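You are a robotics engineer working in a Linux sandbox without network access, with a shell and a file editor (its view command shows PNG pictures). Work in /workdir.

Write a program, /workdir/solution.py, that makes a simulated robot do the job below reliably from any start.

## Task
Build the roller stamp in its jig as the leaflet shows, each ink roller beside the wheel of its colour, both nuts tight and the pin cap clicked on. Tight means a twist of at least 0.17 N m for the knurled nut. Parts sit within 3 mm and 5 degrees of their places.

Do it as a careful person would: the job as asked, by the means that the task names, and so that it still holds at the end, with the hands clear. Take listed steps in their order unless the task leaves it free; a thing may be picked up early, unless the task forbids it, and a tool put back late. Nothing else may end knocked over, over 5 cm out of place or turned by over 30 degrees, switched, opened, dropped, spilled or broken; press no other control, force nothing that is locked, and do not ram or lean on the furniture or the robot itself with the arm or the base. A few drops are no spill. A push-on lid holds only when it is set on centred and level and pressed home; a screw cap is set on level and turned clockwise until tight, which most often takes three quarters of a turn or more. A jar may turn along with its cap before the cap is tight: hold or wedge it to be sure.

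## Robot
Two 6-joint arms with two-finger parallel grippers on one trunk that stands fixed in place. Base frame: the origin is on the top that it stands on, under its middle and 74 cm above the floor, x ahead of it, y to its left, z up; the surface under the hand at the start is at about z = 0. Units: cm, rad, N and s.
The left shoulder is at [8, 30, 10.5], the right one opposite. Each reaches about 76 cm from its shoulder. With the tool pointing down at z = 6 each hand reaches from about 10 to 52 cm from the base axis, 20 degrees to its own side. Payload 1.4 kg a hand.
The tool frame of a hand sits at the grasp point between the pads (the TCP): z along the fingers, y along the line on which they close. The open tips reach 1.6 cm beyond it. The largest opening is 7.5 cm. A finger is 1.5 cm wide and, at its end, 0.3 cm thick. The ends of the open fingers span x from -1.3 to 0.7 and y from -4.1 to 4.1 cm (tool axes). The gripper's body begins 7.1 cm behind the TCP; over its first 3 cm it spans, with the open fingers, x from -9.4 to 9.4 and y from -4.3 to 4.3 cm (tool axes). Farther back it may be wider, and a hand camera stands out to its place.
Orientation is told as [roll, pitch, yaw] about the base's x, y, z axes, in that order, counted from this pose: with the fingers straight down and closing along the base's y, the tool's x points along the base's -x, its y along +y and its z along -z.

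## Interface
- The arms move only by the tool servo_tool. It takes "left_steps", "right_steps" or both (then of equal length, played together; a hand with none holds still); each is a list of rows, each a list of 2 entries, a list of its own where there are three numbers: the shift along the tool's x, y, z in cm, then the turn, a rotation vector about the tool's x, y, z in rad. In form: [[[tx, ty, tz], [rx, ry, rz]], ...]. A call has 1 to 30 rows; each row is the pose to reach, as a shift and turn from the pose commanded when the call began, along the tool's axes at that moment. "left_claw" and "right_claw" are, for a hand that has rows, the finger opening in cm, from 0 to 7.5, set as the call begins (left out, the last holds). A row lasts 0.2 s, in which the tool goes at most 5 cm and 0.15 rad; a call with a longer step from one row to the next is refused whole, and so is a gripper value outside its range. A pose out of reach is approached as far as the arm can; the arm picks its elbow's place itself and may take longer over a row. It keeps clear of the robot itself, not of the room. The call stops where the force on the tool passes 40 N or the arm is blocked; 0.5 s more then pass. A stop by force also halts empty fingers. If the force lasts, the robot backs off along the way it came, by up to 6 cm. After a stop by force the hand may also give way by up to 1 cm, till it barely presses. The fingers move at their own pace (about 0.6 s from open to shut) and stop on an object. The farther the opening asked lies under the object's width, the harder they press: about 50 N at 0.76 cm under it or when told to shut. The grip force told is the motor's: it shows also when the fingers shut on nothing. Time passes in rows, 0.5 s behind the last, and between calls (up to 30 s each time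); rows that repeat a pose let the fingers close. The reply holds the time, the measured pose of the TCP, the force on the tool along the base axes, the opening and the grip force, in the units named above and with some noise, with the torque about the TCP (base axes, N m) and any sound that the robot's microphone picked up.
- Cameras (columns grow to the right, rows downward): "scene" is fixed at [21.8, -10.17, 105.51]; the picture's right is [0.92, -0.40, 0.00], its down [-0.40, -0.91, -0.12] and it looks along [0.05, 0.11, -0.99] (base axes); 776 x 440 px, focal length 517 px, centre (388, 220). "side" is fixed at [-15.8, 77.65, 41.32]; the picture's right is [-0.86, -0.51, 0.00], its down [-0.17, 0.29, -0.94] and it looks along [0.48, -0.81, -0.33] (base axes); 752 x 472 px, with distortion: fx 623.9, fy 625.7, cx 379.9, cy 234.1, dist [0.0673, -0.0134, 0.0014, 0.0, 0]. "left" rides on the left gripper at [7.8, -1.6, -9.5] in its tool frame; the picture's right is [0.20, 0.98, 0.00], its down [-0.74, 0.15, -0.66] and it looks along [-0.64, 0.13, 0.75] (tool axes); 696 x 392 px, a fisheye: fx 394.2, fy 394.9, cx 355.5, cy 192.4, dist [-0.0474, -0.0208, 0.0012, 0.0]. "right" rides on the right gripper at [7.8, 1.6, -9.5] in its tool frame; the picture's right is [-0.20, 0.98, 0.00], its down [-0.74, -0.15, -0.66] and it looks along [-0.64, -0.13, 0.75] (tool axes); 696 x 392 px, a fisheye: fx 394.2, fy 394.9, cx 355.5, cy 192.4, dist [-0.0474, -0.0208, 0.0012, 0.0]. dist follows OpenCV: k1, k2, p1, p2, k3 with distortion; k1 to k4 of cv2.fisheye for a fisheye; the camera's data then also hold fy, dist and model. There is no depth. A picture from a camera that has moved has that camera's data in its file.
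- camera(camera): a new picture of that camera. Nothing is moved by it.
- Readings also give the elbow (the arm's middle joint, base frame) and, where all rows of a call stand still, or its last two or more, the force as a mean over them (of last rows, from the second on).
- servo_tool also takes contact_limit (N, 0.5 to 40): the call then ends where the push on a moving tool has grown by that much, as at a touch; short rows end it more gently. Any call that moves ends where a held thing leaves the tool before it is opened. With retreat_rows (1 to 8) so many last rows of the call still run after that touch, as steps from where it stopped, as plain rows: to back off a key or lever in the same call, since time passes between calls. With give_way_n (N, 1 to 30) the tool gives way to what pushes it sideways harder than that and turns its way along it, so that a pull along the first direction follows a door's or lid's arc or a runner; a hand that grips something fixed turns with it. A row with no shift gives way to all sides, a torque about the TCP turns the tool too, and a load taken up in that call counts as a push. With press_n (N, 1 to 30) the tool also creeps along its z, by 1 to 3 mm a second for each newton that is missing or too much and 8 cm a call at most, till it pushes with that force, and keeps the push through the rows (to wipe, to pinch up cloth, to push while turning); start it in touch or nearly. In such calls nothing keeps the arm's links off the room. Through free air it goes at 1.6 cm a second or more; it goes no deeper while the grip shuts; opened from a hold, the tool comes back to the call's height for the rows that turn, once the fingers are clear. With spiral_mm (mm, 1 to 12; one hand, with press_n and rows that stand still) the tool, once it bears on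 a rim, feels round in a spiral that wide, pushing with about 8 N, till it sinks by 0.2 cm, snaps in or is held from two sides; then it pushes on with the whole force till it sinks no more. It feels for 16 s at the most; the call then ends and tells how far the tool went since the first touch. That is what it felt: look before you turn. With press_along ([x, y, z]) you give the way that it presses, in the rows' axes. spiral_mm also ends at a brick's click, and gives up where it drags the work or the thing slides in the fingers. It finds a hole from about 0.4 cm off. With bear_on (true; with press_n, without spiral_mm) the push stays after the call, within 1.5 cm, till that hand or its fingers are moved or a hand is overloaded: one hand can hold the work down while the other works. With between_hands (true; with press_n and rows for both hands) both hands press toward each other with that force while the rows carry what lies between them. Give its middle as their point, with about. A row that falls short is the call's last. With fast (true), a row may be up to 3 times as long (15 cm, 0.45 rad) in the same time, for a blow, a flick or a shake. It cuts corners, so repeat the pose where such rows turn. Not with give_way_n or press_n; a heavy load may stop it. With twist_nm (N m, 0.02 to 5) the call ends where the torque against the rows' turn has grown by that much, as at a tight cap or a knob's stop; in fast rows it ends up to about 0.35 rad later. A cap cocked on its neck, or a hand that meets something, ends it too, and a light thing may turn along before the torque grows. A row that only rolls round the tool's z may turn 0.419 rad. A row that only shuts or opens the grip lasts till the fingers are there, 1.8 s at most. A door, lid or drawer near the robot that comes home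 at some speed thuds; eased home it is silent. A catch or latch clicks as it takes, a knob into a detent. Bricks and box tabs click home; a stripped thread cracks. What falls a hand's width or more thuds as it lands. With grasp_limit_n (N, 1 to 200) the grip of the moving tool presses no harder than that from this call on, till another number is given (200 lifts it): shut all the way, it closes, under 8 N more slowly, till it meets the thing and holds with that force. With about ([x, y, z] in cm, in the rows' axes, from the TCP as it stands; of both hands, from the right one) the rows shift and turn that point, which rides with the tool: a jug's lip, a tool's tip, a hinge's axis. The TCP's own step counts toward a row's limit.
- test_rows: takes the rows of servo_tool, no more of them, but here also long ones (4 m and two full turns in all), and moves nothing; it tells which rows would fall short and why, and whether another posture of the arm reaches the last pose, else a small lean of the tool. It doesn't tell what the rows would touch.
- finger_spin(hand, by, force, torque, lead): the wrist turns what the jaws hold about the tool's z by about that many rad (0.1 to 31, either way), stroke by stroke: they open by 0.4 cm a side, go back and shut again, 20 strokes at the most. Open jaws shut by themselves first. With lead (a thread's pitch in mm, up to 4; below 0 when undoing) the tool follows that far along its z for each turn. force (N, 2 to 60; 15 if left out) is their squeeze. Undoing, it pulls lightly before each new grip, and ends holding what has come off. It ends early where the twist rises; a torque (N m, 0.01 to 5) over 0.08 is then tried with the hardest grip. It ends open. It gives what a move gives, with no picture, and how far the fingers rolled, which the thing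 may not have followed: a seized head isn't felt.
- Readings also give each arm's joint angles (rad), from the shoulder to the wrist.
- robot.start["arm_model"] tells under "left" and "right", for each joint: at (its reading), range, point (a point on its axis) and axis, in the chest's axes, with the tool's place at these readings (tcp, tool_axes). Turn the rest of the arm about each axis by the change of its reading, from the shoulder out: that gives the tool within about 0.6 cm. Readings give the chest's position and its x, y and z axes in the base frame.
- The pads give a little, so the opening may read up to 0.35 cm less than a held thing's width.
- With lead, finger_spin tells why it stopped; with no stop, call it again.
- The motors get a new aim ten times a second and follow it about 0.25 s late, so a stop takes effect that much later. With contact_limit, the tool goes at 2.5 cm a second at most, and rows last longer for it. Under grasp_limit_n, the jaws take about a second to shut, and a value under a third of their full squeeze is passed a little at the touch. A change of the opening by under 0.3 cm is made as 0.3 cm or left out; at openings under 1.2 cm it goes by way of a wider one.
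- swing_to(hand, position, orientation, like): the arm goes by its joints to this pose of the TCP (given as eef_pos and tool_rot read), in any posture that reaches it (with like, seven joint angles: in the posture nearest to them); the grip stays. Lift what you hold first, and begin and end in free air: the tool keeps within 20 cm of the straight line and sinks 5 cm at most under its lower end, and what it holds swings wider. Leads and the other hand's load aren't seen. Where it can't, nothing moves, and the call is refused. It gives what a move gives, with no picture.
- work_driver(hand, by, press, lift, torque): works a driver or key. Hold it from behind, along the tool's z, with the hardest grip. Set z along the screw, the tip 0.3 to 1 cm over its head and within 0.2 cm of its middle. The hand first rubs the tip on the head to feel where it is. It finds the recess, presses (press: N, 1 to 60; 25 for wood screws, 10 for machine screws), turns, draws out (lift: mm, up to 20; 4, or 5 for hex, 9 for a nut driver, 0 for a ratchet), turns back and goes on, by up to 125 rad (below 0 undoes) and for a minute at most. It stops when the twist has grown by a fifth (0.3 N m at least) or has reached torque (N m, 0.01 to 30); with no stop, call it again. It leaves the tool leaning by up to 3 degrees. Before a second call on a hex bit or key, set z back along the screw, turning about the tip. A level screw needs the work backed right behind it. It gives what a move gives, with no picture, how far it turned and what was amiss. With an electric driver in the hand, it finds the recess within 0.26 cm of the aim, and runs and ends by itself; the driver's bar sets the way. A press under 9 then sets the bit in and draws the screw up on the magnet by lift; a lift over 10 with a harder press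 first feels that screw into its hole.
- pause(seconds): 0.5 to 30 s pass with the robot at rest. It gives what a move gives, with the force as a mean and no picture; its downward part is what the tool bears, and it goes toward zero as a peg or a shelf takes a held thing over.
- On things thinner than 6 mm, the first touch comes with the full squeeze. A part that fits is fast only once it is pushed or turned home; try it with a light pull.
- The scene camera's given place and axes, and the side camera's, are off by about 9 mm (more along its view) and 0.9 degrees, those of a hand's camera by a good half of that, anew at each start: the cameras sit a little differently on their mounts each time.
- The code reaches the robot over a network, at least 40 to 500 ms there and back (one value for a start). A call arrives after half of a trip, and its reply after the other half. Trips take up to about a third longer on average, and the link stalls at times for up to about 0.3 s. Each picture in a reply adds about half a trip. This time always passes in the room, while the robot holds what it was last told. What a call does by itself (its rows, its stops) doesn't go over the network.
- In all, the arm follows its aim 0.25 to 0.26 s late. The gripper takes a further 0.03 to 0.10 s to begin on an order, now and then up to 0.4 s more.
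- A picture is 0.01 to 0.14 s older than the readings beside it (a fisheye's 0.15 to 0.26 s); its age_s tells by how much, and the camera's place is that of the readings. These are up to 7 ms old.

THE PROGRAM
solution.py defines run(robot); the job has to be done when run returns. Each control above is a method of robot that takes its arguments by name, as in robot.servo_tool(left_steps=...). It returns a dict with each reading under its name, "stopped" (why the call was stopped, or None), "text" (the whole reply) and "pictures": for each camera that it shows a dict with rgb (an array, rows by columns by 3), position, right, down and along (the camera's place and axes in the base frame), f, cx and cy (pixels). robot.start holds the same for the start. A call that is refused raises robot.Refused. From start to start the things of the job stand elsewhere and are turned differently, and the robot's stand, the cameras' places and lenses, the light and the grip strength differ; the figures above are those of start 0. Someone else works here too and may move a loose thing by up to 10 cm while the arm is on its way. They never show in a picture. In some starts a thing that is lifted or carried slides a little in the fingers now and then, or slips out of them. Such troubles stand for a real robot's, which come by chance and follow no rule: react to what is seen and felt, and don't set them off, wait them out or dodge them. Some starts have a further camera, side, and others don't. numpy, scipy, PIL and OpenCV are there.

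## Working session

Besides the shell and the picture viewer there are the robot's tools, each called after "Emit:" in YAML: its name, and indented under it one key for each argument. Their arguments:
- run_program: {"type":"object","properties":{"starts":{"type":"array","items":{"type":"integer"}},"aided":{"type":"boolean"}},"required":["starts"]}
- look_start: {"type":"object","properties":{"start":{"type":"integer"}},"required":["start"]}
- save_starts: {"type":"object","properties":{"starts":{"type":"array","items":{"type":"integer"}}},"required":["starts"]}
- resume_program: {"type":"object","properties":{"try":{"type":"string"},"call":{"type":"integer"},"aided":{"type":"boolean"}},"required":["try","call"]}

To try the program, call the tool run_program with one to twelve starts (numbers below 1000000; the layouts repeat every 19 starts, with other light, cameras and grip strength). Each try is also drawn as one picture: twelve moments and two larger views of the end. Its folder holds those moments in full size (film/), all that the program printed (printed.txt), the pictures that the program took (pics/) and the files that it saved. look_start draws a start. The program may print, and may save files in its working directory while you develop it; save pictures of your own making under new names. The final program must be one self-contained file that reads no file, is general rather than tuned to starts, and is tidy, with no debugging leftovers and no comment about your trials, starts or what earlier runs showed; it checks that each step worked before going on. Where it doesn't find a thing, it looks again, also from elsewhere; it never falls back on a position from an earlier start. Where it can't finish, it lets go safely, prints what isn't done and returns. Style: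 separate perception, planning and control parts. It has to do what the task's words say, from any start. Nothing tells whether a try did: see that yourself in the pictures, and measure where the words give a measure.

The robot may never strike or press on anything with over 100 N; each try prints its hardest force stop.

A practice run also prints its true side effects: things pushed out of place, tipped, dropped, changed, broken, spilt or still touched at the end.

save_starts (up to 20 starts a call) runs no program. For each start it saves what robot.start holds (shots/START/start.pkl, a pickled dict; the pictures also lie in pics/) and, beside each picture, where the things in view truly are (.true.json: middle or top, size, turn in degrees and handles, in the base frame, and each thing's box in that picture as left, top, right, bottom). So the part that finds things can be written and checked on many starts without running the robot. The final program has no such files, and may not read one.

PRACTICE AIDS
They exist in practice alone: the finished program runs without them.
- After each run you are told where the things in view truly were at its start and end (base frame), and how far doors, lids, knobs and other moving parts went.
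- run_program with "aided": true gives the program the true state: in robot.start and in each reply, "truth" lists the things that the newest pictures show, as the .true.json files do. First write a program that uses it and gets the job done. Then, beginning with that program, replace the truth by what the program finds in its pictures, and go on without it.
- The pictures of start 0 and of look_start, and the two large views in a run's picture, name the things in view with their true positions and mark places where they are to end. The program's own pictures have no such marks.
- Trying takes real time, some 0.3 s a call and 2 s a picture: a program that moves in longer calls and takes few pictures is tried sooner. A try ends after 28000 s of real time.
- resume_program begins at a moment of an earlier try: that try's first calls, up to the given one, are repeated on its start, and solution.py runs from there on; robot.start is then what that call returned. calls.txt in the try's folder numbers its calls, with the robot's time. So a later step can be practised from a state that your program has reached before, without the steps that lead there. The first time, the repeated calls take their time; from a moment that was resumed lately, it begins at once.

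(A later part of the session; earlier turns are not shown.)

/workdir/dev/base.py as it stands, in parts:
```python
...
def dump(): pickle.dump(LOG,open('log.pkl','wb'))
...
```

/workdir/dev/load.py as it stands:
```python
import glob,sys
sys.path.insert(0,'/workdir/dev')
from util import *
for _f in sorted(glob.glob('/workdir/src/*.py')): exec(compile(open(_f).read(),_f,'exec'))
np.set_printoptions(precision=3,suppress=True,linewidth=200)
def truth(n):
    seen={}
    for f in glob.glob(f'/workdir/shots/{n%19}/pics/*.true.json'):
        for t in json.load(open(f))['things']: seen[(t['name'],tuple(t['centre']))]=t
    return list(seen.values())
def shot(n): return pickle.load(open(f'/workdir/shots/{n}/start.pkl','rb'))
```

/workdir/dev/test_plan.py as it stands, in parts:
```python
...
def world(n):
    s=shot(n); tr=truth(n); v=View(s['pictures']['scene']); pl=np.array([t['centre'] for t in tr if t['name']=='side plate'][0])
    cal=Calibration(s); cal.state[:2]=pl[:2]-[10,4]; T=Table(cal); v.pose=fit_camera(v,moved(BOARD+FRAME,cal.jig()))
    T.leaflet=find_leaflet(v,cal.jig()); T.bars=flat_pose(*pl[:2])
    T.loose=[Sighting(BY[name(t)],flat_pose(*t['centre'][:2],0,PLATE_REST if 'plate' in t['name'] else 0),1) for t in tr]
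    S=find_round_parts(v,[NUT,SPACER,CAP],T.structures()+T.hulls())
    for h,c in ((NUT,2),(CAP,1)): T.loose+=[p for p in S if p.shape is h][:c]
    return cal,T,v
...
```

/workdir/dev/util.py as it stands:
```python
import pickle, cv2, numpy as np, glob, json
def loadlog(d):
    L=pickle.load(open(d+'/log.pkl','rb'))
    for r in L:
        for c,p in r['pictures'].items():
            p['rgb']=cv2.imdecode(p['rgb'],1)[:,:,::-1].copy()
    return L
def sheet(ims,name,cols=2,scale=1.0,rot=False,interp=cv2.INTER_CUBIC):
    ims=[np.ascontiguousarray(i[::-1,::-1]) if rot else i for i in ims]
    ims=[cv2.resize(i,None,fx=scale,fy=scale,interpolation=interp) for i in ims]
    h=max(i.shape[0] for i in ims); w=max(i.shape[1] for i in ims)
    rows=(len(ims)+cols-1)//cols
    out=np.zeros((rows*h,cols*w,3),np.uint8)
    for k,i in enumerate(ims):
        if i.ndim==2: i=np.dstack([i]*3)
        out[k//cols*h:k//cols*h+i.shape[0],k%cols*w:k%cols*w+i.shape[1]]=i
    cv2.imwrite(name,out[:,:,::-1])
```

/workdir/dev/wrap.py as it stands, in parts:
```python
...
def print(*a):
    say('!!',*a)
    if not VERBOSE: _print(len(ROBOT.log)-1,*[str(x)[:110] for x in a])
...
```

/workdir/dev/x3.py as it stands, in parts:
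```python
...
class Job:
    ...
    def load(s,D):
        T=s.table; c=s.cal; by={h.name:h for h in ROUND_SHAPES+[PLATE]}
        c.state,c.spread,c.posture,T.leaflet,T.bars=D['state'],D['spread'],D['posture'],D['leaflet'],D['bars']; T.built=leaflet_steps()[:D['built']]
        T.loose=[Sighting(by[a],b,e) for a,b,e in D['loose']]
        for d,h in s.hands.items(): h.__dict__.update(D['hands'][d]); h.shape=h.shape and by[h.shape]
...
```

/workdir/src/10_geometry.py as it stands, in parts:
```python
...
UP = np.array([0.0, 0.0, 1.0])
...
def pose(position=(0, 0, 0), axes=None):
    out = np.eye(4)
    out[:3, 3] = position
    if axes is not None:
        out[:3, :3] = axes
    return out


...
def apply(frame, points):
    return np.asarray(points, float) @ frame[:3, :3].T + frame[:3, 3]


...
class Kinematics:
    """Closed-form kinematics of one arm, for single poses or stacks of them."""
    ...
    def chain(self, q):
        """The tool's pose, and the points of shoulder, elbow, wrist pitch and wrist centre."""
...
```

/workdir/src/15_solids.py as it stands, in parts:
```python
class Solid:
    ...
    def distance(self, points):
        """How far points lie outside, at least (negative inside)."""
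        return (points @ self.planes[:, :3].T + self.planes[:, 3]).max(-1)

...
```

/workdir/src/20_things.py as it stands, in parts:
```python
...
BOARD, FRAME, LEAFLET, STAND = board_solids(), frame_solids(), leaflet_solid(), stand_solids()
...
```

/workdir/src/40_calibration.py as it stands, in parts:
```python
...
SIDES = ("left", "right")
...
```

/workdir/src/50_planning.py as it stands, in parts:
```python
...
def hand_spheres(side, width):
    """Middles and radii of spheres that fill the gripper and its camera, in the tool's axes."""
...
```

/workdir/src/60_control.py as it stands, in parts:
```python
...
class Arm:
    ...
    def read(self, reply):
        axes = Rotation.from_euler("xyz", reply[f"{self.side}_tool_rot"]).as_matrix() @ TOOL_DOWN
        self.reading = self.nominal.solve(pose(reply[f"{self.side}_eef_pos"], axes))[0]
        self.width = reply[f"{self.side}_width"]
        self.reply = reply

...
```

```bash
cd /workdir && cat > /tmp/pa.py <<'E'
exec(open('/workdir/dev/load.py').read()); import re,collections
np.set_printoptions(precision=1,suppress=True,linewidth=200)
am,out=pickle.load(open('/workdir/runs/018_start8/probe.pkl','rb')); s=shot(8); K={d:Kinematics(s,d) for d in SIDES}
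why=collections.Counter(); B=[];F=[]
for side,x,y,tilt,yaw,qs,t in out:
    m=re.search(r'fall short: row ([\d, ]+) \(row (\d+): (.*?);',t)
    if not m: why['free']+=1; F+=[(side,q) for q in qs[11:]]; continue
    rows=[int(a) for a in m[1].split(',')]; why[m[3],rows[0]>12]+=1
    if rows[0]>12 and 'meet' in m[3]:
        short=float(re.search(r'short by ([\d.]+)',t)[1]); k=rows[0]-1
        B.append((side,qs[k]+(qs[k-1]-qs[k])*min(short,1),x,y,tilt,yaw,m[3])); F+=[(side,q) for q in qs[11:k]]
print(why)
pickle.dump((B,F),open('/tmp/bf.pkl','wb'))
for side,q,x,y,tilt,yaw,w in sorted(B,key=lambda b:(b[0],b[3])):
    tool,h=K[side].chain(q); sp=hand_spheres(side,7.5); P=apply(tool,sp[:,:3])
    g=[(sol.distance(P)-sp[:,3]) for sol in STAND]; j=np.argmin([a.min() for a in g]); i=g[j].argmin()
    print(side[0],tool[:3,3],tilt,'%.1f'%yaw,w[-10:],'stand',j,'gap %.1f'%g[j][i],'sph',sp[i,:3],'at',P[i],'wrist',h[2],h[3])
E
python /tmp/pa.py | cut -c1-200
```

```text
Counter({'free': 190, ("the arm would meet the robot's body", True): 178, ('the arm would meet the other arm', False): 56, ("the arm would meet the robot's body", False): 50, ('joint 4 at its end (1 i
l [ 17.2 -23.2   2. ] 0.6 -1.0 bot's body stand 3 gap 2.0 sph [-3.7 -5.1 -5.2] at [ 12.9 -26.    8.4] wrist [ 13.6 -14.4  24.4] [ 14.2 -18.3  18.2]
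l [ 14.8 -19.3   0. ] 0.6 -1.9 bot's body stand 2 gap 0.6 sph [-1.6 -4.1  0. ] at [ 10.5 -19.1   0.9] wrist [ 16.  -10.5  22.7] [ 16.9 -14.   16.2]
l [ 14.9 -18.    1.5] 0.32 -1.9 bot's body stand 2 gap 1.5 sph [-1.6 -4.1  0. ] at [ 10.6 -18.1   2. ] wrist [ 14.9 -15.1  25.8] [ 15.3 -17.1  18.7]
l [ 14.3 -13.8   0. ] 0.2 -1.6 bot's body stand 2 gap 2.5 sph [-4.  -4.7 -3.1] at [  9.7 -17.    3.8] wrist [ 14.1 -13.3  24.4] [ 14.3 -14.8  17.2]
l [ 15.7 -13.7  -0.5] 0.2 -1.6 bot's body stand 2 gap 2.1 sph [-4.  -4.7 -3.1] at [ 11.1 -17.    3.3] wrist [ 15.4 -13.3  23.9] [ 15.7 -14.7  16.7]
l [ 11.4 -10.7   7.5] 0.6 -1.0 bot's body stand 1 gap -1.7 sph [  8.3  -1.6 -10. ] at [ 3.7 -0.7 11.1] wrist [ 8.2 -1.8 30. ] [ 8.5 -5.7 23.7]
l [ 9.4 -7.1 -0.3] 0.32 -2.6 bot's body stand 0 gap -0.2 sph [-4.7 -4.9 -4.1] at [ 4.2 -4.5  5.1] wrist [10.2 -5.6 24.2] [10.3 -6.6 16.9]
l [11.7 -7.   1. ] 0.2 -0.9 bot's body stand 1 gap -1.2 sph [  8.3  -1.6 -10. ] at [4.4 0.2 9.2] wrist [12.1 -6.5 25.5] [12.3 -7.8 18.2]
l [11.5 -6.6 -0.1] 0.0 2.7 bot's body stand 1 gap 0.5 sph [-8.1  0.  -7.5] at [ 4.1 -3.3  7.4] wrist [ 7.4 -4.8 23.9] [ 7.4 -4.8 16.5]
l [ 6.6 -6.5  5.9] 0.6 -3.0 bot's body stand 0 gap -0.2 sph [-0.4 -3.9  1.4] at [ 4.7 -2.9  5. ] wrist [12.3 -5.5 29.5] [12.3 -5.5 22.1]
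l [ 5.6 -5.   3. ] 0.32 -1.2 bot's body stand 1 gap -1.6 sph [  4.   -0.8 -11.2] at [ 2.4  1.7 12.4] wrist [ 5.3 -1.8 27.2] [ 5.3 -4.  20.2]
l [14.8 -4.5 -0.3] 0.0 -3.1 bot's body stand 0 gap 0.9 sph [-8.1 -3.3 -7.5] at [ 6.5 -1.6  7.2] wrist [10.4 -4.7 23.7] [10.4 -4.7 16.3]
l [13.3 -4.2 14.6] 0.6 -0.4 bot's body stand 1 gap -4.1 sph [  8.3  -1.6 -10. ] at [ 1.1 -1.2 18.2] wrist [ 7.8 -0.1 37.9] [ 7.9 -2.1 30.8]
l [14.4 -4.   7.4] 0.45 -0.4 bot's body stand 1 gap -2.4 sph [  8.3  -1.6 -10. ] at [ 2.9 -1.  12.8] wrist [11.1 -0.9 31.5] [11.4 -2.7 24.3]
l [ 6.5 -3.3  6.6] 0.0 0.3 bot's body stand 0 gap -0.0 sph [-0.1  3.9  1.4] at [5.5 0.5 5.1] wrist [10.7 -2.1 30.6] [10.7 -2.1 23.2]
l [18.5 -1.1 -0.1] 0.45 -0.2 bot's body stand 0 gap -1.2 sph [  8.3  -1.6 -10. ] at [ 6.6 -0.9  5.3] wrist [14.8  0.8 24. ] [15.3 -0.6 16.8]
l [8.1 0.2 5.8] 0.6 -2.5 bot's body stand 0 gap -0.2 sph [-0.4 -3.9  1.4] at [4.9 2.8 4.9] wrist [12.4  5.2 29.2] [12.9  3.5 22. ]
l [ 8.   0.3 12.6] 0.1 -0.4 bot's body stand 1 gap -4.2 sph [  8.3  -1.6 -10. ] at [-1.2  2.3 21.7] wrist [10.5 -0.3 37. ] [10.5 -0.7 29.6]
l [12.1  0.3  2.7] 0.1 -0.2 bot's body stand 1 gap -2.6 sph [  8.3  -1.6 -10. ] at [ 2.8  0.7 11.8] wrist [14.7  0.1 27.1] [14.8 -0.3 19.7]
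l [6.7 0.6 8.5] 0.32 -2.8 bot's body stand 1 gap -3.4 sph [-8.1 -1.6 -7.5] at [ 1.1  0.4 18.2] wrist [ 7.6  1.7 33. ] [ 7.6  1.  25.7]
l [10.1  0.6  1.7] 0.45 -2.6 bot's body stand 0 gap 0.5 sph [-4.  -4.7 -3.1] at [5.7 3.3 6.2] wrist [12.6  3.6 25.9] [12.9  2.4 18.6]
l [9.5 1.  6. ] 0.0 -1.9 bot's body stand 1 gap -0.8 sph [-4.9 -5.1 -5.2] at [ 3.1 -1.8 11.2] wrist [ 8.  -3.1 30. ] [ 8.  -3.1 22.6]
l [13.   1.6  5. ] 0.0 -2.4 bot's body stand 1 gap 0.6 sph [-8.1 -3.3 -7.5] at [ 4.9 -1.7 12.5] wrist [ 9.8 -1.5 29. ] [ 9.8 -1.5 21.6]
l [10.3  2.5  1.6] 0.45 -2.3 bot's body stand 0 gap 0.5 sph [-4.  -4.7 -3.1] at [5.4 4.1 6.1] wrist [12.1  6.6 25.7] [12.5  4.8 18.5]
l [12.2  3.1 -0.5] 0.0 0.2 bot's body stand 1 gap -1.2 sph [  8.3  -1.6 -10. ] at [ 4.4 -0.2  9.5] wrist [16.5  4.  23.5] [16.5  4.  16.1]
l [7.7 3.4 6.7] 0.45 -1.3 bot's body stand 1 gap -1.0 sph [-2.6 -5.1 -5.2] at [ 2.9  1.9 12.5] wrist [ 6.7  9.7 30.3] [ 6.8  6.5 23.6]
l [12.9  3.4 -0.2] 0.0 -2.9 bot's body stand 1 gap 0.6 sph [-8.1  1.6 -7.5] at [5.3 0.2 7.3] wrist [ 8.6  2.6 23.8] [ 8.6  2.6 16.4]
l [15.7  3.5  0. ] 0.45 -0.2 bot's body stand 0 gap -1.9 sph [  8.3  -1.6 -10. ] at [3.8 4.3 5.4] wrist [12.1  5.7 24.1] [12.5  4.2 16.9]
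l [10.5  4.1  0. ] 0.45 -0.3 bot's body stand 0 gap -1.9 sph [  8.3  -1.6 -10. ] at [-1.3  5.8  5.4] wrist [ 7.3  6.1 24.2] [ 7.4  5.  16.9]
l [8.  4.1 7.7] 0.0 0.3 bot's body stand 1 gap -4.7 sph [  8.3  -1.6 -10. ] at [ 0.8 -0.2 17.7] wrist [12.2  5.6 31.7] [12.2  5.6 24.3]
l [ 5.9  4.2 12.5] 0.6 -0.6 bot's body stand 1 gap -2.8 sph [-0.3 -5.1 -5.2] at [ 0.7  1.6 17. ] wrist [ 1.6  9.4 35.8] [ 1.2  7.5 28.7]
l [9.6 4.3 3. ] 0.0 -1.4 bot's body stand 0 gap -0.3 sph [-3.3 -4.4 -2.2] at [5.7 0.3 5.2] wrist [10.2 -0.1 27. ] [10.2 -0.1 19.6]
l [17.4  4.8 -0.2] 0.45 0.4 bot's body stand 0 gap -0.9 sph [  8.3  -1.6 -10. ] at [ 6.9 -0.9  5.2] wrist [14.4  3.4 24.1] [14.3  3.6 16.7]
l [7.6 5.  1.7] 0.45 -3.0 bot's body stand 1 gap -0.3 sph [-8.1  3.3 -7.5] at [ 4.   1.2 12. ] wrist [10.9  5.3 26. ] [10.8  5.5 18.6]
l [9.9 5.  0. ] 0.45 -0.2 bot's body stand 0 gap -1.9 sph [  8.3  -1.6 -10. ] at [-2.   5.2  5.4] wrist [ 6.6  6.2 24.3] [ 6.7  5.5 16.9]
l [6.8 5.1 6.7] 0.2 -0.4 bot's body stand 0 gap 0.0 sph [ 0.6 -3.9  1.4] at [5.1 1.6 5.2] wrist [ 7.7  5.4 31.2] [ 7.7  4.7 23.9]
l [12.5  5.2  1.8] 0.2 0.4 bot's body stand 1 gap -1.6 sph [  8.3  -1.6 -10. ] at [ 3.9 -0.3 10. ] wrist [13.5  5.5 26.4] [13.5  5.6 19. ]
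l [9.4 5.7 1.9] 0.6 -0.9 bot's body stand 0 gap -0.3 sph [-0.2 -4.9 -4.1] at [4.2 4.4 5.4] wrist [ 5.9 13.7 24.6] [ 5.9 10.2 18.1]
l [ 8.9  5.8 12. ] 0.2 0.2 bot's body stand 1 gap -4.2 sph [  8.3  -1.6 -10. ] at [-0.7  2.3 20.2] wrist [ 9.9  5.9 36.6] [ 9.9  6.  29.2]
l [ 5.3  5.8 15.9] 0.0 -2.8 bot's body stand 1 gap -5.0 sph [-8.1  3.3 -7.5] at [-1.4  0.2 23.4] wrist [ 1.1  4.5 39.9] [ 1.1  4.5 32.5]
l [7.9 6.  4. ] 0.6 -1.1 bot's body stand 0 gap -0.3 sph [-1.6 -4.1  0. ] at [4.8 3.  4.9] wrist [ 5.5 15.  26.5] [ 5.4 11.2 20.2]
l [14.7  6.1  5. ] 0.45 0.2 bot's body stand 1 gap -1.6 sph [  8.3  -1.6 -10. ] at [ 3.2  2.6 10.4] wrist [11.4  5.8 29.3] [11.4  5.6 21.9]
l [ 9.5  6.2 -0.4] 0.2 -1.1 bot's body stand 0 gap -0.4 sph [-1.5 -5.1 -5.2] at [5.3 3.4 5. ] wrist [ 9.8  6.7 24. ] [10.   5.3 16.8]
l [7.9 6.5 9. ] 0.1 0.2 bot's body stand 1 gap -3.3 sph [  8.3  -1.6 -10. ] at [-0.9  3.3 18.1] wrist [10.6  7.  33.4] [10.6  6.9 26. ]
l [4.3 6.5 8.7] 0.6 2.9 bot's body stand 1 gap -2.2 sph [-6.   5.1 -5.2] at [ 1.1  2.  16.4] wrist [10.2  3.3 32.1] [ 9.9  5.2 24.9]
l [12.1  6.9  0. ] 0.45 0.0 bot's body stand 0 gap -1.9 sph [  8.3  -1.6 -10. ] at [0.2 5.3 5.4] wrist [ 8.7  7.3 24.3] [ 8.8  6.9 16.9]
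l [9.8 7.  1.4] 0.1 0.6 bot's body stand 1 gap -2.2 sph [  8.3  -1.6 -10. ] at [ 3.3  0.3 10.5] wrist [12.1  8.4 25.8] [12.   8.6 18.4]
l [7.4 7.4 4. ] 0.32 3.0 bot's body stand 1 gap -0.5 sph [-6.   5.1 -5.2] at [ 2.8  2.8 10.8] wrist [ 8.5  6.8 28.5] [ 8.4  7.3 21.2]
l [6.5 7.5 4.4] 0.1 -2.5 bot's body stand 1 gap -2.2 sph [-8.1  1.6 -7.5] at [ 1.9  1.6 12.7] wrist [ 4.4  6.3 28.8] [ 4.4  5.8 21.4]
l [12.2  7.9 -0.1] 0.0 -2.2 bot's body stand 1 gap 1.0 sph [-8.1 -3.3 -7.5] at [4.6 3.5 7.4] wrist [ 9.5  4.4 23.9] [ 9.5  4.4 16.5]
l [16.6  7.9 -0.2] 0.45 0.2 bot's body stand 0 gap -1.4 sph [  8.3  -1.6 -10. ] at [5.6 3.5 5.2] wrist [13.4  7.3 24.1] [13.5  7.1 16.7]
l [13.6  7.9  2. ] 0.32 0.6 bot's body stand 1 gap -0.3 sph [  8.3  -1.6 -10. ] at [5.2 0.6 8.9] wrist [12.9  6.7 26.5] [12.7  7.4 19.2]
l [1.3 8.5 7.8] 0.6 -2.8 bot's body stand 1 gap -1.5 sph [-6.   5.1 -5.2] at [ 1.1  3.1 15.5] wrist [ 6.7 11.9 31.3] [ 6.8 10.4 24. ]
l [5.4 8.6 2.6] 0.45 -1.3 bot's body stand 1 gap -0.5 sph [-6.  -5.1 -5.2] at [1.4 4.1 9.9] wrist [ 4.7 14.8 26.2] [ 4.5 11.7 19.5]
l [8.9 9.3 4. ] 0.0 -2.0 bot's body stand 1 gap -0.6 sph [-8.1 -3.3 -7.5] at [ 2.4  3.5 11.5] wrist [ 7.   5.4 28. ] [ 7.   5.4 20.6]
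l [ 4.7 10.3  0.4] 0.1 -0.3 bot's body stand 0 gap -0.4 sph [-0.3 -5.1 -5.2] at [2.8 5.5 5.6] wrist [ 7.2  9.6 24.8] [ 7.3  9.3 17.4]
l [ 5.  10.3  4.8] 0.2 -2.6 bot's body stand 1 gap -0.8 sph [-8.1  3.3 -7.5] at [ 1.1  4.2 13.8] wrist [ 4.2 10.7 29.3] [ 4.1  9.8 22. ]
l [19.6 11.   2.8] 0.6 -0.9 bot's body stand 4 gap 3.5 sph [  8.3  -1.6 -10. ] at [10.6 19.9  6.4] wrist [13.6 19.  25.1] [16.  15.6 19. ]
l [ 4.6 11.6  8.9] 0.45 -1.9 bot's body stand 5 gap -0.2 sph [  8.3  -1.6 -10. ] at [ 7.1 23.2 14.3] wrist [ 5.8 17.7 32.5] [ 5.7 14.7 25.8]
l [15.1 12.6  3. ] 0.6 -0.7 bot's body stand 5 gap 3.6 sph [  8.3  -1.6 -10. ] at [ 4.5 19.4  6.6] wrist [ 9.5 19.9 25.6] [10.7 16.3 19.2]
l [11.7 12.7  9.9] 0.45 -1.3 bot's body stand 5 gap -0.7 sph [  8.3  -1.6 -10. ] at [ 6.9 23.7 15.3] wrist [ 9.7 18.9 33.5] [10.8 15.9 26.8]
l [ 5.  13.7  2.5] 0.45 -2.5 bot's body stand 4 gap 2.1 sph [ 0.4 -4.1 -0.7] at [ 3.  17.4  3. ] wrist [ 7.4 17.5 26.6] [ 7.6 15.7 19.4]
l [ 2.9 14.2  7.6] 0.2 -2.1 bot's body stand 5 gap -0.5 sph [  8.3  -1.6 -10. ] at [ 6.7 23.7 15.8] wrist [ 2.6 14.7 32. ] [ 2.3 13.3 24.8]
l [ 2.5 14.2  4. ] 0.45 -3.1 bot's body stand 4 gap 1.7 sph [ 0.6 -3.9  1.4] at [ 2.2 18.1  2.5] wrist [ 5.8 14.5 28.3] [ 5.8 14.3 20.9]
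l [ 2.6 14.4 -0.2] 0.32 -2.4 bot's body stand 5 gap 0.7 sph [  8.3  -1.6 -10. ] at [ 9.7 23.   6.7] wrist [ 3.7 17.  24.1] [ 3.4 15.1 17. ]
l [ 6.  14.6  6.8] 0.1 0.4 bot's body stand 1 gap 2.7 sph [  8.3  -1.6 -10. ] at [-1.8  9.3 15.9] wrist [ 8.5 15.5 31.2] [ 8.4 15.7 23.8]
l [14.4 14.9  1.4] 0.45 -0.6 bot's body stand 5 gap 2.6 sph [  8.3  -1.6 -10. ] at [ 3.9 20.5  6.8] wrist [10.6 19.4 25.1] [11.7 16.8 18.3]
l [11.7 15.2 10.9] 0.45 -1.1 bot's body stand 5 gap -0.0 sph [  8.3  -1.6 -10. ] at [ 5.3 25.3 16.3] wrist [ 9.3 21.2 34.5] [10.4 18.2 27.8]
l [ 7.8 15.8  5.9] 0.1 -0.5 bot's body stand 4 gap 3.6 sph [0.6 3.9 1.4] at [ 9.2 19.4  4.4] wrist [10.  15.  30.3] [10.2 14.5 22.9]
l [ 2.1 15.8  7.5] 0.0 -0.2 bot's body stand 5 gap 3.8 sph [-2.6  5.1 -5.2] at [ 5.9 20.1 12.7] wrist [ 6.4 14.7 31.5] [ 6.4 14.7 24.1]
l [13.5 16.3  2.8] 0.32 0.5 bot's body stand 4 gap 1.3 sph [0.5 4.  0.6] at [11.2 19.6  2.1] wrist [12.7 15.5 27.4] [12.6 15.7 20. ]
l [ 8.2 16.4  1.4] 0.0 -1.2 bot's body stand 5 gap 0.1 sph [  8.3  -1.6 -10. ] at [ 3.4 23.3 11.4] wrist [10.  12.4 25.4] [10.  12.4 18. ]
l [ 4.9 16.7  7.6] 0.2 -3.1 bot's body stand 5 gap 2.3 sph [-0.3 -5.1 -5.2] at [ 5.2 21.9 12.8] wrist [ 3.9 17.  32.2] [ 3.9 16.7 24.8]
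l [19.  16.9  7.9] 0.6 -1.3 bot's body stand 5 gap 1.1 sph [  8.3  -1.6 -10. ] at [14.1 28.5 11.5] wrist [14.6 24.3 30.7] [17.4 22.5 24.1]
l [ 6.  17.   7.6] 0.32 -2.3 bot's body stand 5 gap 0.4 sph [  8.3  -1.6 -10. ] at [12.6 26.  14.5] wrist [ 6.7 19.4 32. ] [ 6.8 17.8 24.8]
l [14.6 17.3  4.8] 0.1 1.2 bot's body stand 5 gap 2.5 sph [-6.   5.1 -5.2] at [12.  24.3 10.6] wrist [15.9 19.6 29.2] [15.7 19.8 21.8]
l [12.1 17.4  6.4] 0.32 -2.9 bot's body stand 5 gap 2.7 sph [-6.  -5.1 -5.2] at [ 7.1 21.5 13.2] wrist [13.5 17.  30.9] [13.1 17.6 23.6]
l [ 5.3 17.4 10. ] 0.2 -2.0 bot's body stand 5 gap 1.9 sph [  8.3  -1.6 -10. ] at [ 8.2 27.2 18.2] wrist [ 4.9 17.9 34.4] [ 4.8 16.5 27.2]
l [10.2 17.8 10. ] 0.0 1.0 bot's body stand 5 gap 0.2 sph [-6.   5.1 -5.2] at [ 9.5 25.7 15.2] wrist [12.8 21.4 34. ] [12.8 21.4 26.6]
l [20.2 17.8  8. ] 0.45 -1.0 bot's body stand 5 gap 0.4 sph [  8.3  -1.6 -10. ] at [12.9 27.3 13.4] wrist [16.2 22.5 31.7] [18.6 20.7 24.9]
l [10.9 18.  13.7] 0.6 -1.1 bot's body stand 5 gap 1.0 sph [  8.3  -1.6 -10. ] at [ 4.1 28.6 17.3] wrist [ 7.  27.1 36. ] [ 8.4 23.2 29.9]
l [ 8.  18.1  2.7] 0.0 -1.1 bot's body stand 5 gap -0.9 sph [  8.3  -1.6 -10. ] at [ 2.7 24.7 12.7] wrist [10.  14.2 26.7] [10.  14.2 19.3]
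l [ 3.5 18.7 12.5] 0.45 -2.2 bot's body stand 5 gap 1.6 sph [  8.3  -1.6 -10. ] at [ 9.  29.2 17.9] wrist [ 5.6 24.1 36.2] [ 5.4 21.3 29.4]
l [13.1 18.7  7.5] 0.1 -2.2 bot's body stand 5 gap 2.9 sph [-0.3 -5.1 -5.2] at [ 9.1 21.9 12.7] wrist [11.3 16.9 31.9] [11.4 16.5 24.5]
l [19.5 19.2 12.6] 0.6 -0.9 bot's body stand 5 gap -0.1 sph [  8.3  -1.6 -10. ] at [10.5 28.  16.2] wrist [12.5 25.9 35. ] [15.9 23.7 28.8]
l [13.5 19.3  8.6] 0.6 -1.6 bot's body stand 5 gap -0.0 sph [  8.3  -1.6 -10. ] at [12.8 31.8 12.2] wrist [11.9 26.2 31.8] [13.9 25.  24.8]
l [18.8 19.9  2. ] 0.0 -1.0 bot's body stand 5 gap 0.7 sph [  8.3  -1.6 -10. ] at [13. 26. 12.] wrist [21.2 16.2 26. ] [21.2 16.2 18.6]
l [11.4 20.5  9. ] 0.0 -1.5 bot's body stand 5 gap 2.7 sph [  8.3  -1.6 -10. ] at [ 8.9 28.5 19. ] wrist [11.9 16.1 33. ] [11.9 16.1 25.6]
l [11.1 21.3 10.8] 0.32 -0.1 bot's body stand 5 gap 0.3 sph [-0.2  4.9 -4.1] at [10.7 26.3 14.7] wrist [ 9.5 22.7 35.2] [10.  21.4 28. ]
l [19.  21.9 11. ] 0.45 -1.0 bot's body stand 5 gap 0.1 sph [  8.3  -1.6 -10. ] at [10.8 30.6 16.4] wrist [14.5 25.8 34.7] [17.1 24.5 27.9]
l [15.8 21.9  9.6] 0.2 -1.2 bot's body stand 5 gap 1.5 sph [  8.3  -1.6 -10. ] at [10.3 30.6 17.8] wrist [15.2 21.9 34. ] [16.2 21.  26.8]
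l [12.2 22.2 11. ] 0.0 -1.0 bot's body stand 5 gap 4.1 sph [-0.5 -1.6 -7.5] at [11.  20.8 18.5] wrist [14.5 18.5 35. ] [14.5 18.5 27.6]
l [14.7 22.5 13.8] 0.6 -1.1 bot's body stand 5 gap 1.1 sph [  8.3  -1.6 -10. ] at [ 7.4 32.8 17.4] wrist [ 8.8 28.9 36.6] [12.  27.6 30. ]
l [15.6 22.8  5.5] 0.2 -0.3 bot's body stand 5 gap -1.6 sph [  8.3  -1.6 -10. ] at [ 5.5 24.5 13.7] wrist [15.4 23.3 29.9] [16.6 22.4 22.7]
l [18.2 23.   1.9] 0.1 -1.2 bot's body stand 5 gap 0.5 sph [  8.3  -1.6 -10. ] at [13.5 31.2 11. ] wrist [18.7 20.9 26.3] [19.2 20.5 18.9]
l [12.6 24.1 11.5] 0.32 -1.1 bot's body stand 5 gap 1.5 sph [-0.2 -4.9 -4.1] at [ 7.7 23.1 15.4] wrist [10.5 26.4 35.8] [12.2 25.1 28.7]
l [18.5 24.3  1.4] 0.45 0.3 bot's body stand 5 gap 3.3 sph [-0.3  5.1 -5.2] at [15.  28.5  6.2] wrist [13.7 24.4 25.4] [15.4 23.2 18.3]
l [14.2 25.9  5.4] 0.1 -0.1 bot's body stand 5 gap -1.8 sph [  8.3  -1.6 -10. ] at [ 4.8 25.  14.5] wrist [16.2 25.9 29.7] [16.9 25.7 22.4]
l [18.6 26.6  4.9] 0.32 1.5 bot's body stand 5 gap 1.8 sph [-4.9  5.1 -5.2] at [13.8 30.1 11.4] wrist [19.1 25.4 29.4] [18.5 25.6 22.1]
l [15.4 27.5  5.9] 0.2 0.3 bot's body stand 5 gap -0.4 sph [  8.3  -1.6 -10. ] at [ 6.1 23.2 14.1] wrist [15.1 28.1 30.4] [16.3 27.8 23.1]
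l [14.6 27.6 12.4] 0.2 -0.2 bot's body stand 5 gap 3.7 sph [-0.3  5.1 -5.2] at [15.1 32.7 17.6] wrist [14.1 27.7 36.8] [15.6 27.3 29.6]
l [19.8 28.   0. ] 0.45 -1.0 bot's body stand 5 gap 2.1 sph [  8.3  -1.6 -10. ] at [12.  37.   5.4] wrist [16.3 30.6 24.1] [18.  30.7 16.9]
l [18.1 28.3  7. ] 0.0 -1.8 bot's body stand 5 gap 1.3 sph [-0.3 -5.1 -5.2] at [13.1 29.1 12.2] wrist [17.2 24.  31. ] [17.2 24.  23.6]
l [20.7 28.7 11.9] 0.45 -0.4 bot's body stand 5 gap 1.0 sph [  8.3  -1.6 -10. ] at [ 9.2 32.1 17.3] wrist [14.7 30.  35.6] [17.7 30.1 28.8]
l [15.  28.8  9. ] 0.6 0.1 bot's body stand 5 gap -1.8 sph [  8.3  -1.6 -10. ] at [ 2.7 25.9 12.6] wrist [ 6.1 29.9 31.7] [ 9.3 28.2 25.2]
l [15.4 30.1 13. ] 0.32 -0.9 bot's body stand 5 gap 0.5 sph [ 0.2 -4.4 -2.2] at [11.5 27.9 15. ] wrist [13.4 30.7 37.4] [14.8 30.9 30.2]
l [20.5 30.3  1. ] 0.45 -0.7 bot's body stand 5 gap 0.9 sph [  8.3  -1.6 -10. ] at [10.5 36.7  6.4] wrist [16. 32. 25.] [18.  32.4 17.9]
l [16.2 30.3 13. ] 0.45 0.1 bot's body stand 5 gap 2.1 sph [  8.3  -1.6 -10. ] at [ 4.5 27.9 18.4] wrist [ 9.7 30.  36.6] [13.  30.1 29.9]
l [13.6 30.5  8.6] 0.2 0.3 bot's body stand 5 gap 0.5 sph [  8.3  -1.6 -10. ] at [ 4.5 26.  16.8] wrist [13.2 30.7 33. ] [14.6 30.9 25.8]
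l [18.1 30.9  9. ] 0.32 -1.0 bot's body stand 5 gap 1.2 sph [-0.3 -5.1 -5.2] at [13.  29.4 14. ] wrist [16.6 31.7 33.5] [17.5 31.8 26.2]
l [17.2 30.9 10.6] 0.1 0.1 bot's body stand 5 gap 3.4 sph [  8.3  -1.6 -10. ] at [ 8.  28.9 19.7] wrist [19.1 31.  34.9] [19.9 31.1 27.6]
l [17.8 31.1  7.5] 0.1 -0.9 bot's body stand 5 gap 1.7 sph [  8.3  -1.6 -10. ] at [10.9 37.5 16.6] wrist [18.9 29.  31.9] [19.4 28.9 24.5]
l [13.2 32.9 14. ] 0.45 0.2 bot's body stand 5 gap 1.9 sph [ 0.2 -4.4 -2.2] at [13.  28.3 15.9] wrist [ 7.3 30.7 37.6] [10.  32.2 30.9]
l [17.9 34.7  2.4] 0.0 0.7 bot's body stand 5 gap -0.4 sph [  8.3  -1.6 -10. ] at [12.4 28.3 12.4] wrist [21.3 37.4 26.4] [21.4 37.4 19. ]
l [17.5 35.5  8.8] 0.6 -0.5 bot's body stand 5 gap 1.3 sph [-0.3 -5.1 -5.2] at [12.7 32.3 13.3] wrist [12.1 37.7 32.4] [12.5 38.3 25. ]
l [17.7 35.6  7.5] 0.2 -1.5 bot's body stand 5 gap 1.1 sph [-6.  -5.1 -5.2] at [13.1 30.2 13.8] wrist [18.1 34.7 32.1] [17.8 34.6 24.7]
l [15.3 35.9  9.8] 0.0 0.5 bot's body stand 5 gap 3.5 sph [  8.3  -1.6 -10. ] at [ 8.9 30.4 19.8] wrist [19.1 38.1 33.8] [19.1 38.2 26.4]
l [18.3 36.7 10. ] 0.32 0.1 bot's body stand 5 gap 0.6 sph [  8.3  -1.6 -10. ] at [ 7.4 34.2 16.9] wrist [15.4 35.5 34.3] [17.2 36.6 27.2]
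l [13.  37.5  7.6] 0.32 1.2 bot's body stand 5 gap -1.8 sph [  8.3  -1.6 -10. ] at [10.2 26.8 14.5] wrist [11.  35.  31.8] [12.6 36.6 24.8]
l [13.8 37.6 12.4] 0.2 -0.5 bot's body stand 5 gap 0.8 sph [ 0.  -4.7 -3.1] at [11.  33.8 15.4] wrist [14.2 36.8 36.9] [14.7 37.2 29.6]
l [14.8 37.8 10. ] 0.45 1.9 bot's body stand 5 gap 0.5 sph [-0.3  5.1 -5.2] at [10.8 34.1 14.8] wrist [15.7 34.6 34.3] [16.  34.7 26.9]
l [11.6 38.4  9. ] 0.6 1.5 bot's body stand 5 gap 0.1 sph [-0.3  5.1 -5.2] at [ 6.4 35.9 13.5] wrist [ 9.4 31.6 32.2] [11.4 32.6 25.2]
l [13.8 38.6  9.7] 0.2 -0.8 bot's body stand 5 gap 0.7 sph [-2.6 -5.1 -5.2] at [11.1 34.  15.3] wrist [14.5 37.8 34.3] [14.5 37.8 26.9]
l [19.8 38.7  3.8] 0.1 0.7 bot's body stand 5 gap 0.5 sph [  8.3  -1.6 -10. ] at [13.4 31.8 12.9] wrist [21.3 39.9 28.1] [21.9 40.4 20.8]
l [16.1 38.8  4.9] 0.1 2.5 bot's body stand 5 gap 2.2 sph [-3.7  5.1 -5.2] at [10.5 36.7 10.4] wrist [14.  40.4 29.3] [14.  40.5 21.9]
l [15.2 38.8  7. ] 0.2 1.0 bot's body stand 5 gap -1.1 sph [  8.3  -1.6 -10. ] at [11.  29.5 15.2] wrist [14.7 38.7 31.4] [15.7 39.7 24.2]
l [14.4 39.3  6. ] 0.45 1.6 bot's body stand 5 gap 1.9 sph [-0.3  5.1 -5.2] at [ 9.5 37.  10.8] wrist [13.2 35.  30.1] [14.6 36.1 22.9]
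l [12.6 40.6  7.6] 0.2 1.7 bot's body stand 5 gap 2.9 sph [  8.3  -1.6 -10. ] at [16.  30.9 15.8] wrist [11.9 40.6 32.1] [12.5 41.6 24.8]
l [15.2 41.   5. ] 0.45 1.3 bot's body stand 5 gap 0.1 sph [  8.3  -1.6 -10. ] at [13.2 29.3 10.4] wrist [12.2 35.9 28.7] [14.2 37.9 21.9]
l [15.5 41.1  8. ] 0.2 0.4 bot's body stand 5 gap -0.1 sph [  8.3  -1.6 -10. ] at [ 6.6 36.  16.2] wrist [15.5 40.5 32.5] [16.4 41.5 25.2]
l [12.5 41.6  7.4] 0.1 -0.5 bot's body stand 5 gap 2.2 sph [-0.3 -5.1 -5.2] at [ 9.8 37.2 12.6] wrist [14.8 40.1 31.8] [14.9 40.3 24.4]
l [ 6.7 41.6  9.6] 0.45 0.6 bot's body stand 5 gap 0.7 sph [-0.3 -5.1 -5.2] at [ 7.8 36.2 14.4] wrist [ 4.2 38.6 33.8] [ 4.  39.8 26.5]
l [ 5.9 41.6  7.6] 0.32 2.4 bot's body stand 5 gap 1.5 sph [-0.3  5.1 -5.2] at [ 3.6 36.9 12.6] wrist [ 6.6 39.5 32. ] [ 6.7 40.9 24.8]
l [ 9.7 41.6 12.6] 0.6 0.8 bot's body stand 5 gap -0.1 sph [  8.3  -1.6 -10. ] at [ 1.7 31.8 16.2] wrist [ 5.7 34.7 35.6] [ 5.5 37.6 28.8]
l [10.7 42.   7.7] 0.1 1.7 bot's body stand 5 gap 1.2 sph [  8.3  -1.6 -10. ] at [13.7 33.1 16.8] wrist [10.  44.  32.1] [10.2 44.7 24.7]
r [ 19.4 -41.7   9.9] 0.45 -0.7 bot's body stand 3 gap -0.9 sph [  8.3   1.6 -10. ] at [ 11.6 -32.7  15.3] wrist [ 14.6 -37.5  33.4] [ 17.  -39.6  26.8]
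r [  0.1 -38.5  10.5] 0.0 -1.2 bot's body stand 3 gap 1.4 sph [-0.3  5.1 -5.2] at [  5.  -37.2  15.7] wrist [  1.5 -42.7  34.5] [  1.5 -42.7  27.1]
r [ 14.4 -35.6  14. ] 0.6 -0.3 bot's body stand 3 gap 1.3 sph [  8.3   1.6 -10. ] at [  2.9 -30.4  17.6] wrist [  6.8 -31.1  36.7] [  8.9 -33.9  30.2]
r [ 20.  -34.4   5.4] 0.2 -0.5 bot's body stand 3 gap -0.6 sph [  8.3   1.6 -10. ] at [ 12.1 -27.9  13.6] wrist [ 19.5 -34.4  29.8] [ 20.9 -34.9  22.6]
r [ 20.5 -33.   11. ] 0.45 0.2 bot's body stand 3 gap 0.1 sph [  8.3   1.6 -10. ] at [  8.6 -34.2  16.4] wrist [ 14.6 -32.9  34.7] [ 17.3 -33.8  27.9]
r [ 16.3 -32.6   7.9] 0.2 -1.0 bot's body stand 3 gap 1.4 sph [-0.3 -5.1 -5.2] at [ 11.5 -34.6  13.1] wrist [ 15.7 -33.2  32.4] [ 16.8 -33.5  25.1]
r [ 18.2 -30.8   8.4] 0.2 -1.2 bot's body stand 3 gap 1.6 sph [-0.3 -5.1 -5.2] at [ 13.1 -31.8  13.6] wrist [ 17.8 -31.7  32.9] [ 18.5 -31.8  25.6]
r [ 20.  -30.4   9.4] 0.32 0.5 bot's body stand 3 gap -0.0 sph [  8.3   1.6 -10. ] at [  9.5 -34.1  16.3] wrist [ 17.  -30.7  33.7] [ 19.  -30.9  26.6]
r [ 18.4 -30.2   8.5] 0.0 1.8 bot's body stand 3 gap 1.1 sph [-1.5  5.1 -5.2] at [ 13.1 -29.9  13.7] wrist [ 17.5 -25.9  32.5] [ 17.5 -25.9  25.1]
r [ 16.1 -29.6  11. ] 0.45 -1.0 bot's body stand 3 gap -0.1 sph [-0.2 -4.9 -4.1] at [ 11.2 -31.1  14.8] wrist [ 13.4 -27.2  35.2] [ 14.2 -26.9  27.9]
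r [ 14.8 -26.6  12.9] 0.32 1.3 bot's body stand 3 gap 0.6 sph [ 0.2  4.4 -2.2] at [ 10.3 -26.   14.9] wrist [ 13.2 -28.   37.3] [ 14.5 -27.6  30.1]
r [ 12.8 -25.6  14.5] 0.45 0.6 bot's body stand 3 gap 2.6 sph [ 0.  -4.7 -3.1] at [ 14.3 -30.2  17.3] wrist [  7.4 -29.1  38. ] [ 10.1 -27.4  31.4]
r [ 21.1 -22.8  10.8] 0.45 0.7 bot's body stand 3 gap -0.1 sph [  8.3   1.6 -10. ] at [ 11.2 -29.5  16.2] wrist [ 15.8 -26.1  34.4] [ 18.7 -25.   27.7]
r [ 18.4 -22.5  10. ] 0.32 1.0 bot's body stand 3 gap 0.6 sph [  8.3   1.6 -10. ] at [ 10.8 -30.6  16.9] wrist [ 15.9 -24.4  34.3] [ 17.8 -23.3  27.2]
r [ 13.7 -22.3   7.5] 0.1 1.5 bot's body stand 3 gap 0.3 sph [  8.3   1.6 -10. ] at [ 11.8 -31.5  16.6] wrist [ 13.4 -20.1  31.9] [ 13.8 -19.6  24.5]
r [ 16.  -20.4   7.6] 0.1 2.9 bot's body stand 3 gap 1.2 sph [-6.   5.1 -5.2] at [  9.3 -23.7  13.4] wrist [ 13.6 -19.4  32. ] [ 13.4 -19.6  24.6]
r [ 22.  -19.5   7.5] 0.45 0.9 bot's body stand 3 gap 0.8 sph [  8.3   1.6 -10. ] at [ 13.6 -28.1  12.9] wrist [ 17.4 -23.6  31.2] [ 20.  -22.2  24.4]
r [ 14.2 -19.    4.7] 0.32 2.6 bot's body stand 2 gap 2.5 sph [0.2 3.9 1.4] at [ 12.1 -22.3   3.3] wrist [ 15.5 -19.1  29.2] [ 15.1 -19.5  21.9]
r [ 17.8 -18.8   6.5] 0.1 0.9 bot's body stand 3 gap -0.2 sph [  8.3   1.6 -10. ] at [ 11.  -25.2  15.6] wrist [ 18.9 -17.1  30.8] [ 19.4 -16.6  23.5]
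r [  3.9 -18.5  10.6] 0.1 -0.1 bot's body stand 3 gap 0.5 sph [-2.9 -4.9 -4.1] at [  6.  -23.6  15. ] wrist [  6.6 -18.7  35. ] [  6.6 -18.8  27.6]
r [ 13.9 -17.7   3.5] 0.0 -0.8 bot's body stand 2 gap 1.3 sph [ 0.2 -3.9  1.4] at [ 10.9 -20.2   2. ] wrist [ 17.  -20.9  27.5] [ 17.  -20.9  20.1]
r [ 11.  -16.9   8.4] 0.1 -1.0 bot's body stand 3 gap 0.9 sph [-6.  -5.1 -5.2] at [  9.7 -24.3  14.2] wrist [ 12.7 -18.9  32.8] [ 12.5 -19.2  25.4]
r [ 14.7 -16.8   1. ] 0.32 2.9 bot's body stand 2 gap 2.0 sph [-2.2  4.1 -0.7] at [ 12.  -20.4   2.4] wrist [ 16.3 -16.2  25.5] [ 15.7 -17.   18.2]
r [ 18.8 -16.3   7.6] 0.45 1.2 bot's body stand 3 gap 0.5 sph [  8.3   1.6 -10. ] at [ 12.9 -26.6  13. ] wrist [ 15.4 -21.3  31.3] [ 17.6 -19.3  24.5]
r [ 15.8 -16.   12. ] 0.6 1.3 bot's body stand 3 gap -0.7 sph [  8.3   1.6 -10. ] at [ 11.2 -27.7  15.6] wrist [ 11.7 -24.2  34.6] [ 14.4 -21.5  28.2]
r [  9.6 -14.6   4. ] 0.45 2.1 bot's body stand 3 gap 1.9 sph [  8.3   1.6 -10. ] at [ 14.1 -25.7   9.4] wrist [ 10.4 -19.4  28. ] [ 11.2 -17.5  20.9]
r [  6.4 -14.5   6.6] 0.0 -0.5 bot's body stand 1 gap 2.4 sph [  8.3   1.6 -10. ] at [ 0.1 -8.9 16.6] wrist [ 10.2 -16.8  30.6] [ 10.2 -16.8  23.2]
r [  7.3 -13.    0.6] 0.6 3.1 bot's body stand 2 gap 1.7 sph [ 0.2  4.4 -2.2] at [  8.3 -17.6   2.3] wrist [ 13.6 -12.2  24. ] [ 13.  -13.6  16.8]
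r [  3.5 -11.9   0. ] 0.1 3.0 bot's body stand 0 gap -0.4 sph [-4.9 -5.1 -5.2] at [ 0.2 -6.1  5.7] wrist [  0.9 -11.7  24.4] [  0.8 -11.4  17. ]
r [  7.6 -10.3   5.4] 0.0 2.8 bot's body stand 1 gap -0.7 sph [-8.1 -3.3 -7.5] at [ 1.3 -4.3 12.9] wrist [ 3.5 -8.7 29.4] [ 3.5 -8.7 22. ]
r [ 9.8 -8.3 -0.5] 0.2 -2.8 bot's body stand 0 gap -0.2 sph [-6.  -5.1 -5.2] at [ 3.6 -4.9  5.8] wrist [ 8.9 -8.  24. ] [ 8.8 -8.6 16.7]
r [ 8.1 -7.7  1.5] 0.32 1.3 bot's body stand 0 gap -0.1 sph [-3.2  4.7 -3.1] at [ 4.1 -4.6  5.4] wrist [  7.6 -11.   25.7] [ 7.8 -8.7 18.7]
r [ 2.3 -7.4  3. ] 0.6 1.9 bot's body stand 1 gap 0.1 sph [-8.1  0.  -7.5] at [ 1.5 -5.1 13.8] wrist [  4.6 -16.9  25.4] [  4.1 -12.8  19.2]
r [ 8.6 -3.9  0.7] 0.1 0.1 bot's body stand 1 gap -2.8 sph [  8.3   1.6 -10. ] at [-0.8 -3.7  9.8] wrist [11.3 -3.8 25.1] [11.3 -3.5 17.7]
r [11.9 -3.5  5. ] 0.0 2.1 bot's body stand 1 gap 0.4 sph [-6.   5.1 -5.2] at [ 4.6 -0.5 10.2] wrist [ 9.9  0.4 29. ] [ 9.9  0.4 21.6]
r [11.3 -3.4  5.4] 0.1 2.3 bot's body stand 1 gap -0.7 sph [-8.1  3.3 -7.5] at [ 3.9 -0.3 13.7] wrist [ 9.4 -1.9 29.8] [ 9.4 -1.4 22.4]
r [12.4 -3.   1.6] 0.0 3.0 bot's body stand 1 gap 0.0 sph [-8.1 -1.6 -7.5] at [4.7 0.  9.1] wrist [ 8.  -2.3 25.6] [ 8.  -2.3 18.2]
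r [ 9.8 -1.4  3.4] 0.1 3.1 bot's body stand 1 gap -1.8 sph [-8.1 -1.6 -7.5] at [ 2.6  0.5 11.7] wrist [ 7.1 -1.3 27.8] [ 7.1 -1.3 20.4]
r [12.8  0.4 15.4] 0.6 0.3 bot's body stand 1 gap -4.0 sph [  8.3   1.6 -10. ] at [ 0.4 -2.1 19. ] wrist [ 7.3 -3.2 38.8] [ 7.3 -1.4 31.6]
r [5.3 6.4 5. ] 0.6 1.5 bot's body stand 1 gap -1.5 sph [-0.5  3.3 -7.5] at [ 1.6  3.  11.5] wrist [ 4.9 -3.4 27.3] [ 4.7  0.7 21.2]
r [13.5  6.8 10.6] 0.6 0.7 bot's body stand 1 gap -2.8 sph [  8.3   1.6 -10. ] at [ 2.7  0.2 14.2] wrist [ 8.7  0.  33.5] [ 9.   3.2 26.8]
r [ 2.5  7.3 15.7] 0.45 1.3  other arm stand 1 gap -4.9 sph [  4.    0.8 -11.2] at [-0.9 -0.5 24. ] wrist [ 1.8  1.3 39.4] [ 1.5  4.2 32.6]
r [ 2.1  7.7 12.5] 0.6 2.2 bot's body stand 1 gap -2.6 sph [-0.3  5.1 -5.2] at [-0.2  2.5 17. ] wrist [ 5.7 -0.3 35.2] [ 5.7  3.2 28.7]
r [2.5 8.6 9. ] 0.6 2.2 bot's body stand 1 gap -1.5 sph [-0.3  5.1 -5.2] at [-0.2  3.5 13.5] wrist [ 5.8  0.2 31.6] [ 5.7  3.9 25.2]
```

```bash
cd /workdir && cat > /tmp/near.py <<'E'
exec(open('/workdir/dev/test_plan.py').read().split("if __name__")[0])
np.set_printoptions(precision=1,suppress=True,linewidth=200)
W={}
for n in range(19):
    cal,T,v=world(n); W[n]=([(p.shape.name,p.pose) for p in T.loose],cal.state,T.leaflet,T.bars,v.pose)
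    print(n,len(T.loose),[(p.shape.name,p.pose[:2,3].round(1).tolist(),round(g,1)) for p in T.loose if (g:=float(min(s.distance(p.pose[:3,3]+UP*.3) for s in STAND)))<7],flush=True)
pickle.dump(W,open('/workdir/dev/worlds.pkl','wb'))
E
python /tmp/near.py
```

```text
0 19 []
1 19 []
2 19 [('green wheel', [15.3, 19.8], 5.6)]
3 19 [('green wheel', [12.3, 15.4], 4.4)]
4 19 [('purple wheel', [16.4, 23.9], 6.7), ('pin cap', [11.4, -15.8], 4.0)]
5 19 [('red roller', [13.8, -13.1], 6.7), ('pin cap', [12.8, -24.4], 3.1)]
6 19 [('spacer', [14.5, 17.7], 4.8)]
7 19 [('purple wheel', [17.2, 30.5], 6.2), ('pin cap', [11.3, -14.0], 5.8)]
8 19 [('spacer', [10.7, -0.5], 4.9), ('spacer', [5.7, -18.1], 1.7), ('purple wheel', [15.5, 23.7], 5.8), ('pin cap', [3.7, -11.2], 6.2)]
9 19 [('spacer', [14.1, 17.3], 4.4), ('spacer', [11.2, -14.1], 5.7)]
10 19 [('spacer', [7.4, 0.8], 1.8)]
11 19 [('spacer', [16.3, 13.9], 6.6)]
12 19 [('pin cap', [14.7, -24.4], 5.0)]
13 19 [('purple wheel', [13.2, 44.3], 4.1), ('pin cap', [9.7, 2.5], 4.5)]
14 19 []
15 19 [('blue roller', [7.8, -3.4], 2.9), ('purple wheel', [17.1, 27.5], 6.6)]
16 19 [('green wheel', [15.5, 27.0], 5.2), ('blue roller', [11.4, -3.5], 6.4)]
17 19 [('red roller', [14.8, -18.6], 5.1), ('blue roller', [9.9, -18.4], 1.4), ('spacer', [12.1, 1.6], 6.6), ('grip', [1.7, -8.8], 3.4), ('pin cap', [14.9, -13.6], 6.2)]
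18 19 []
```

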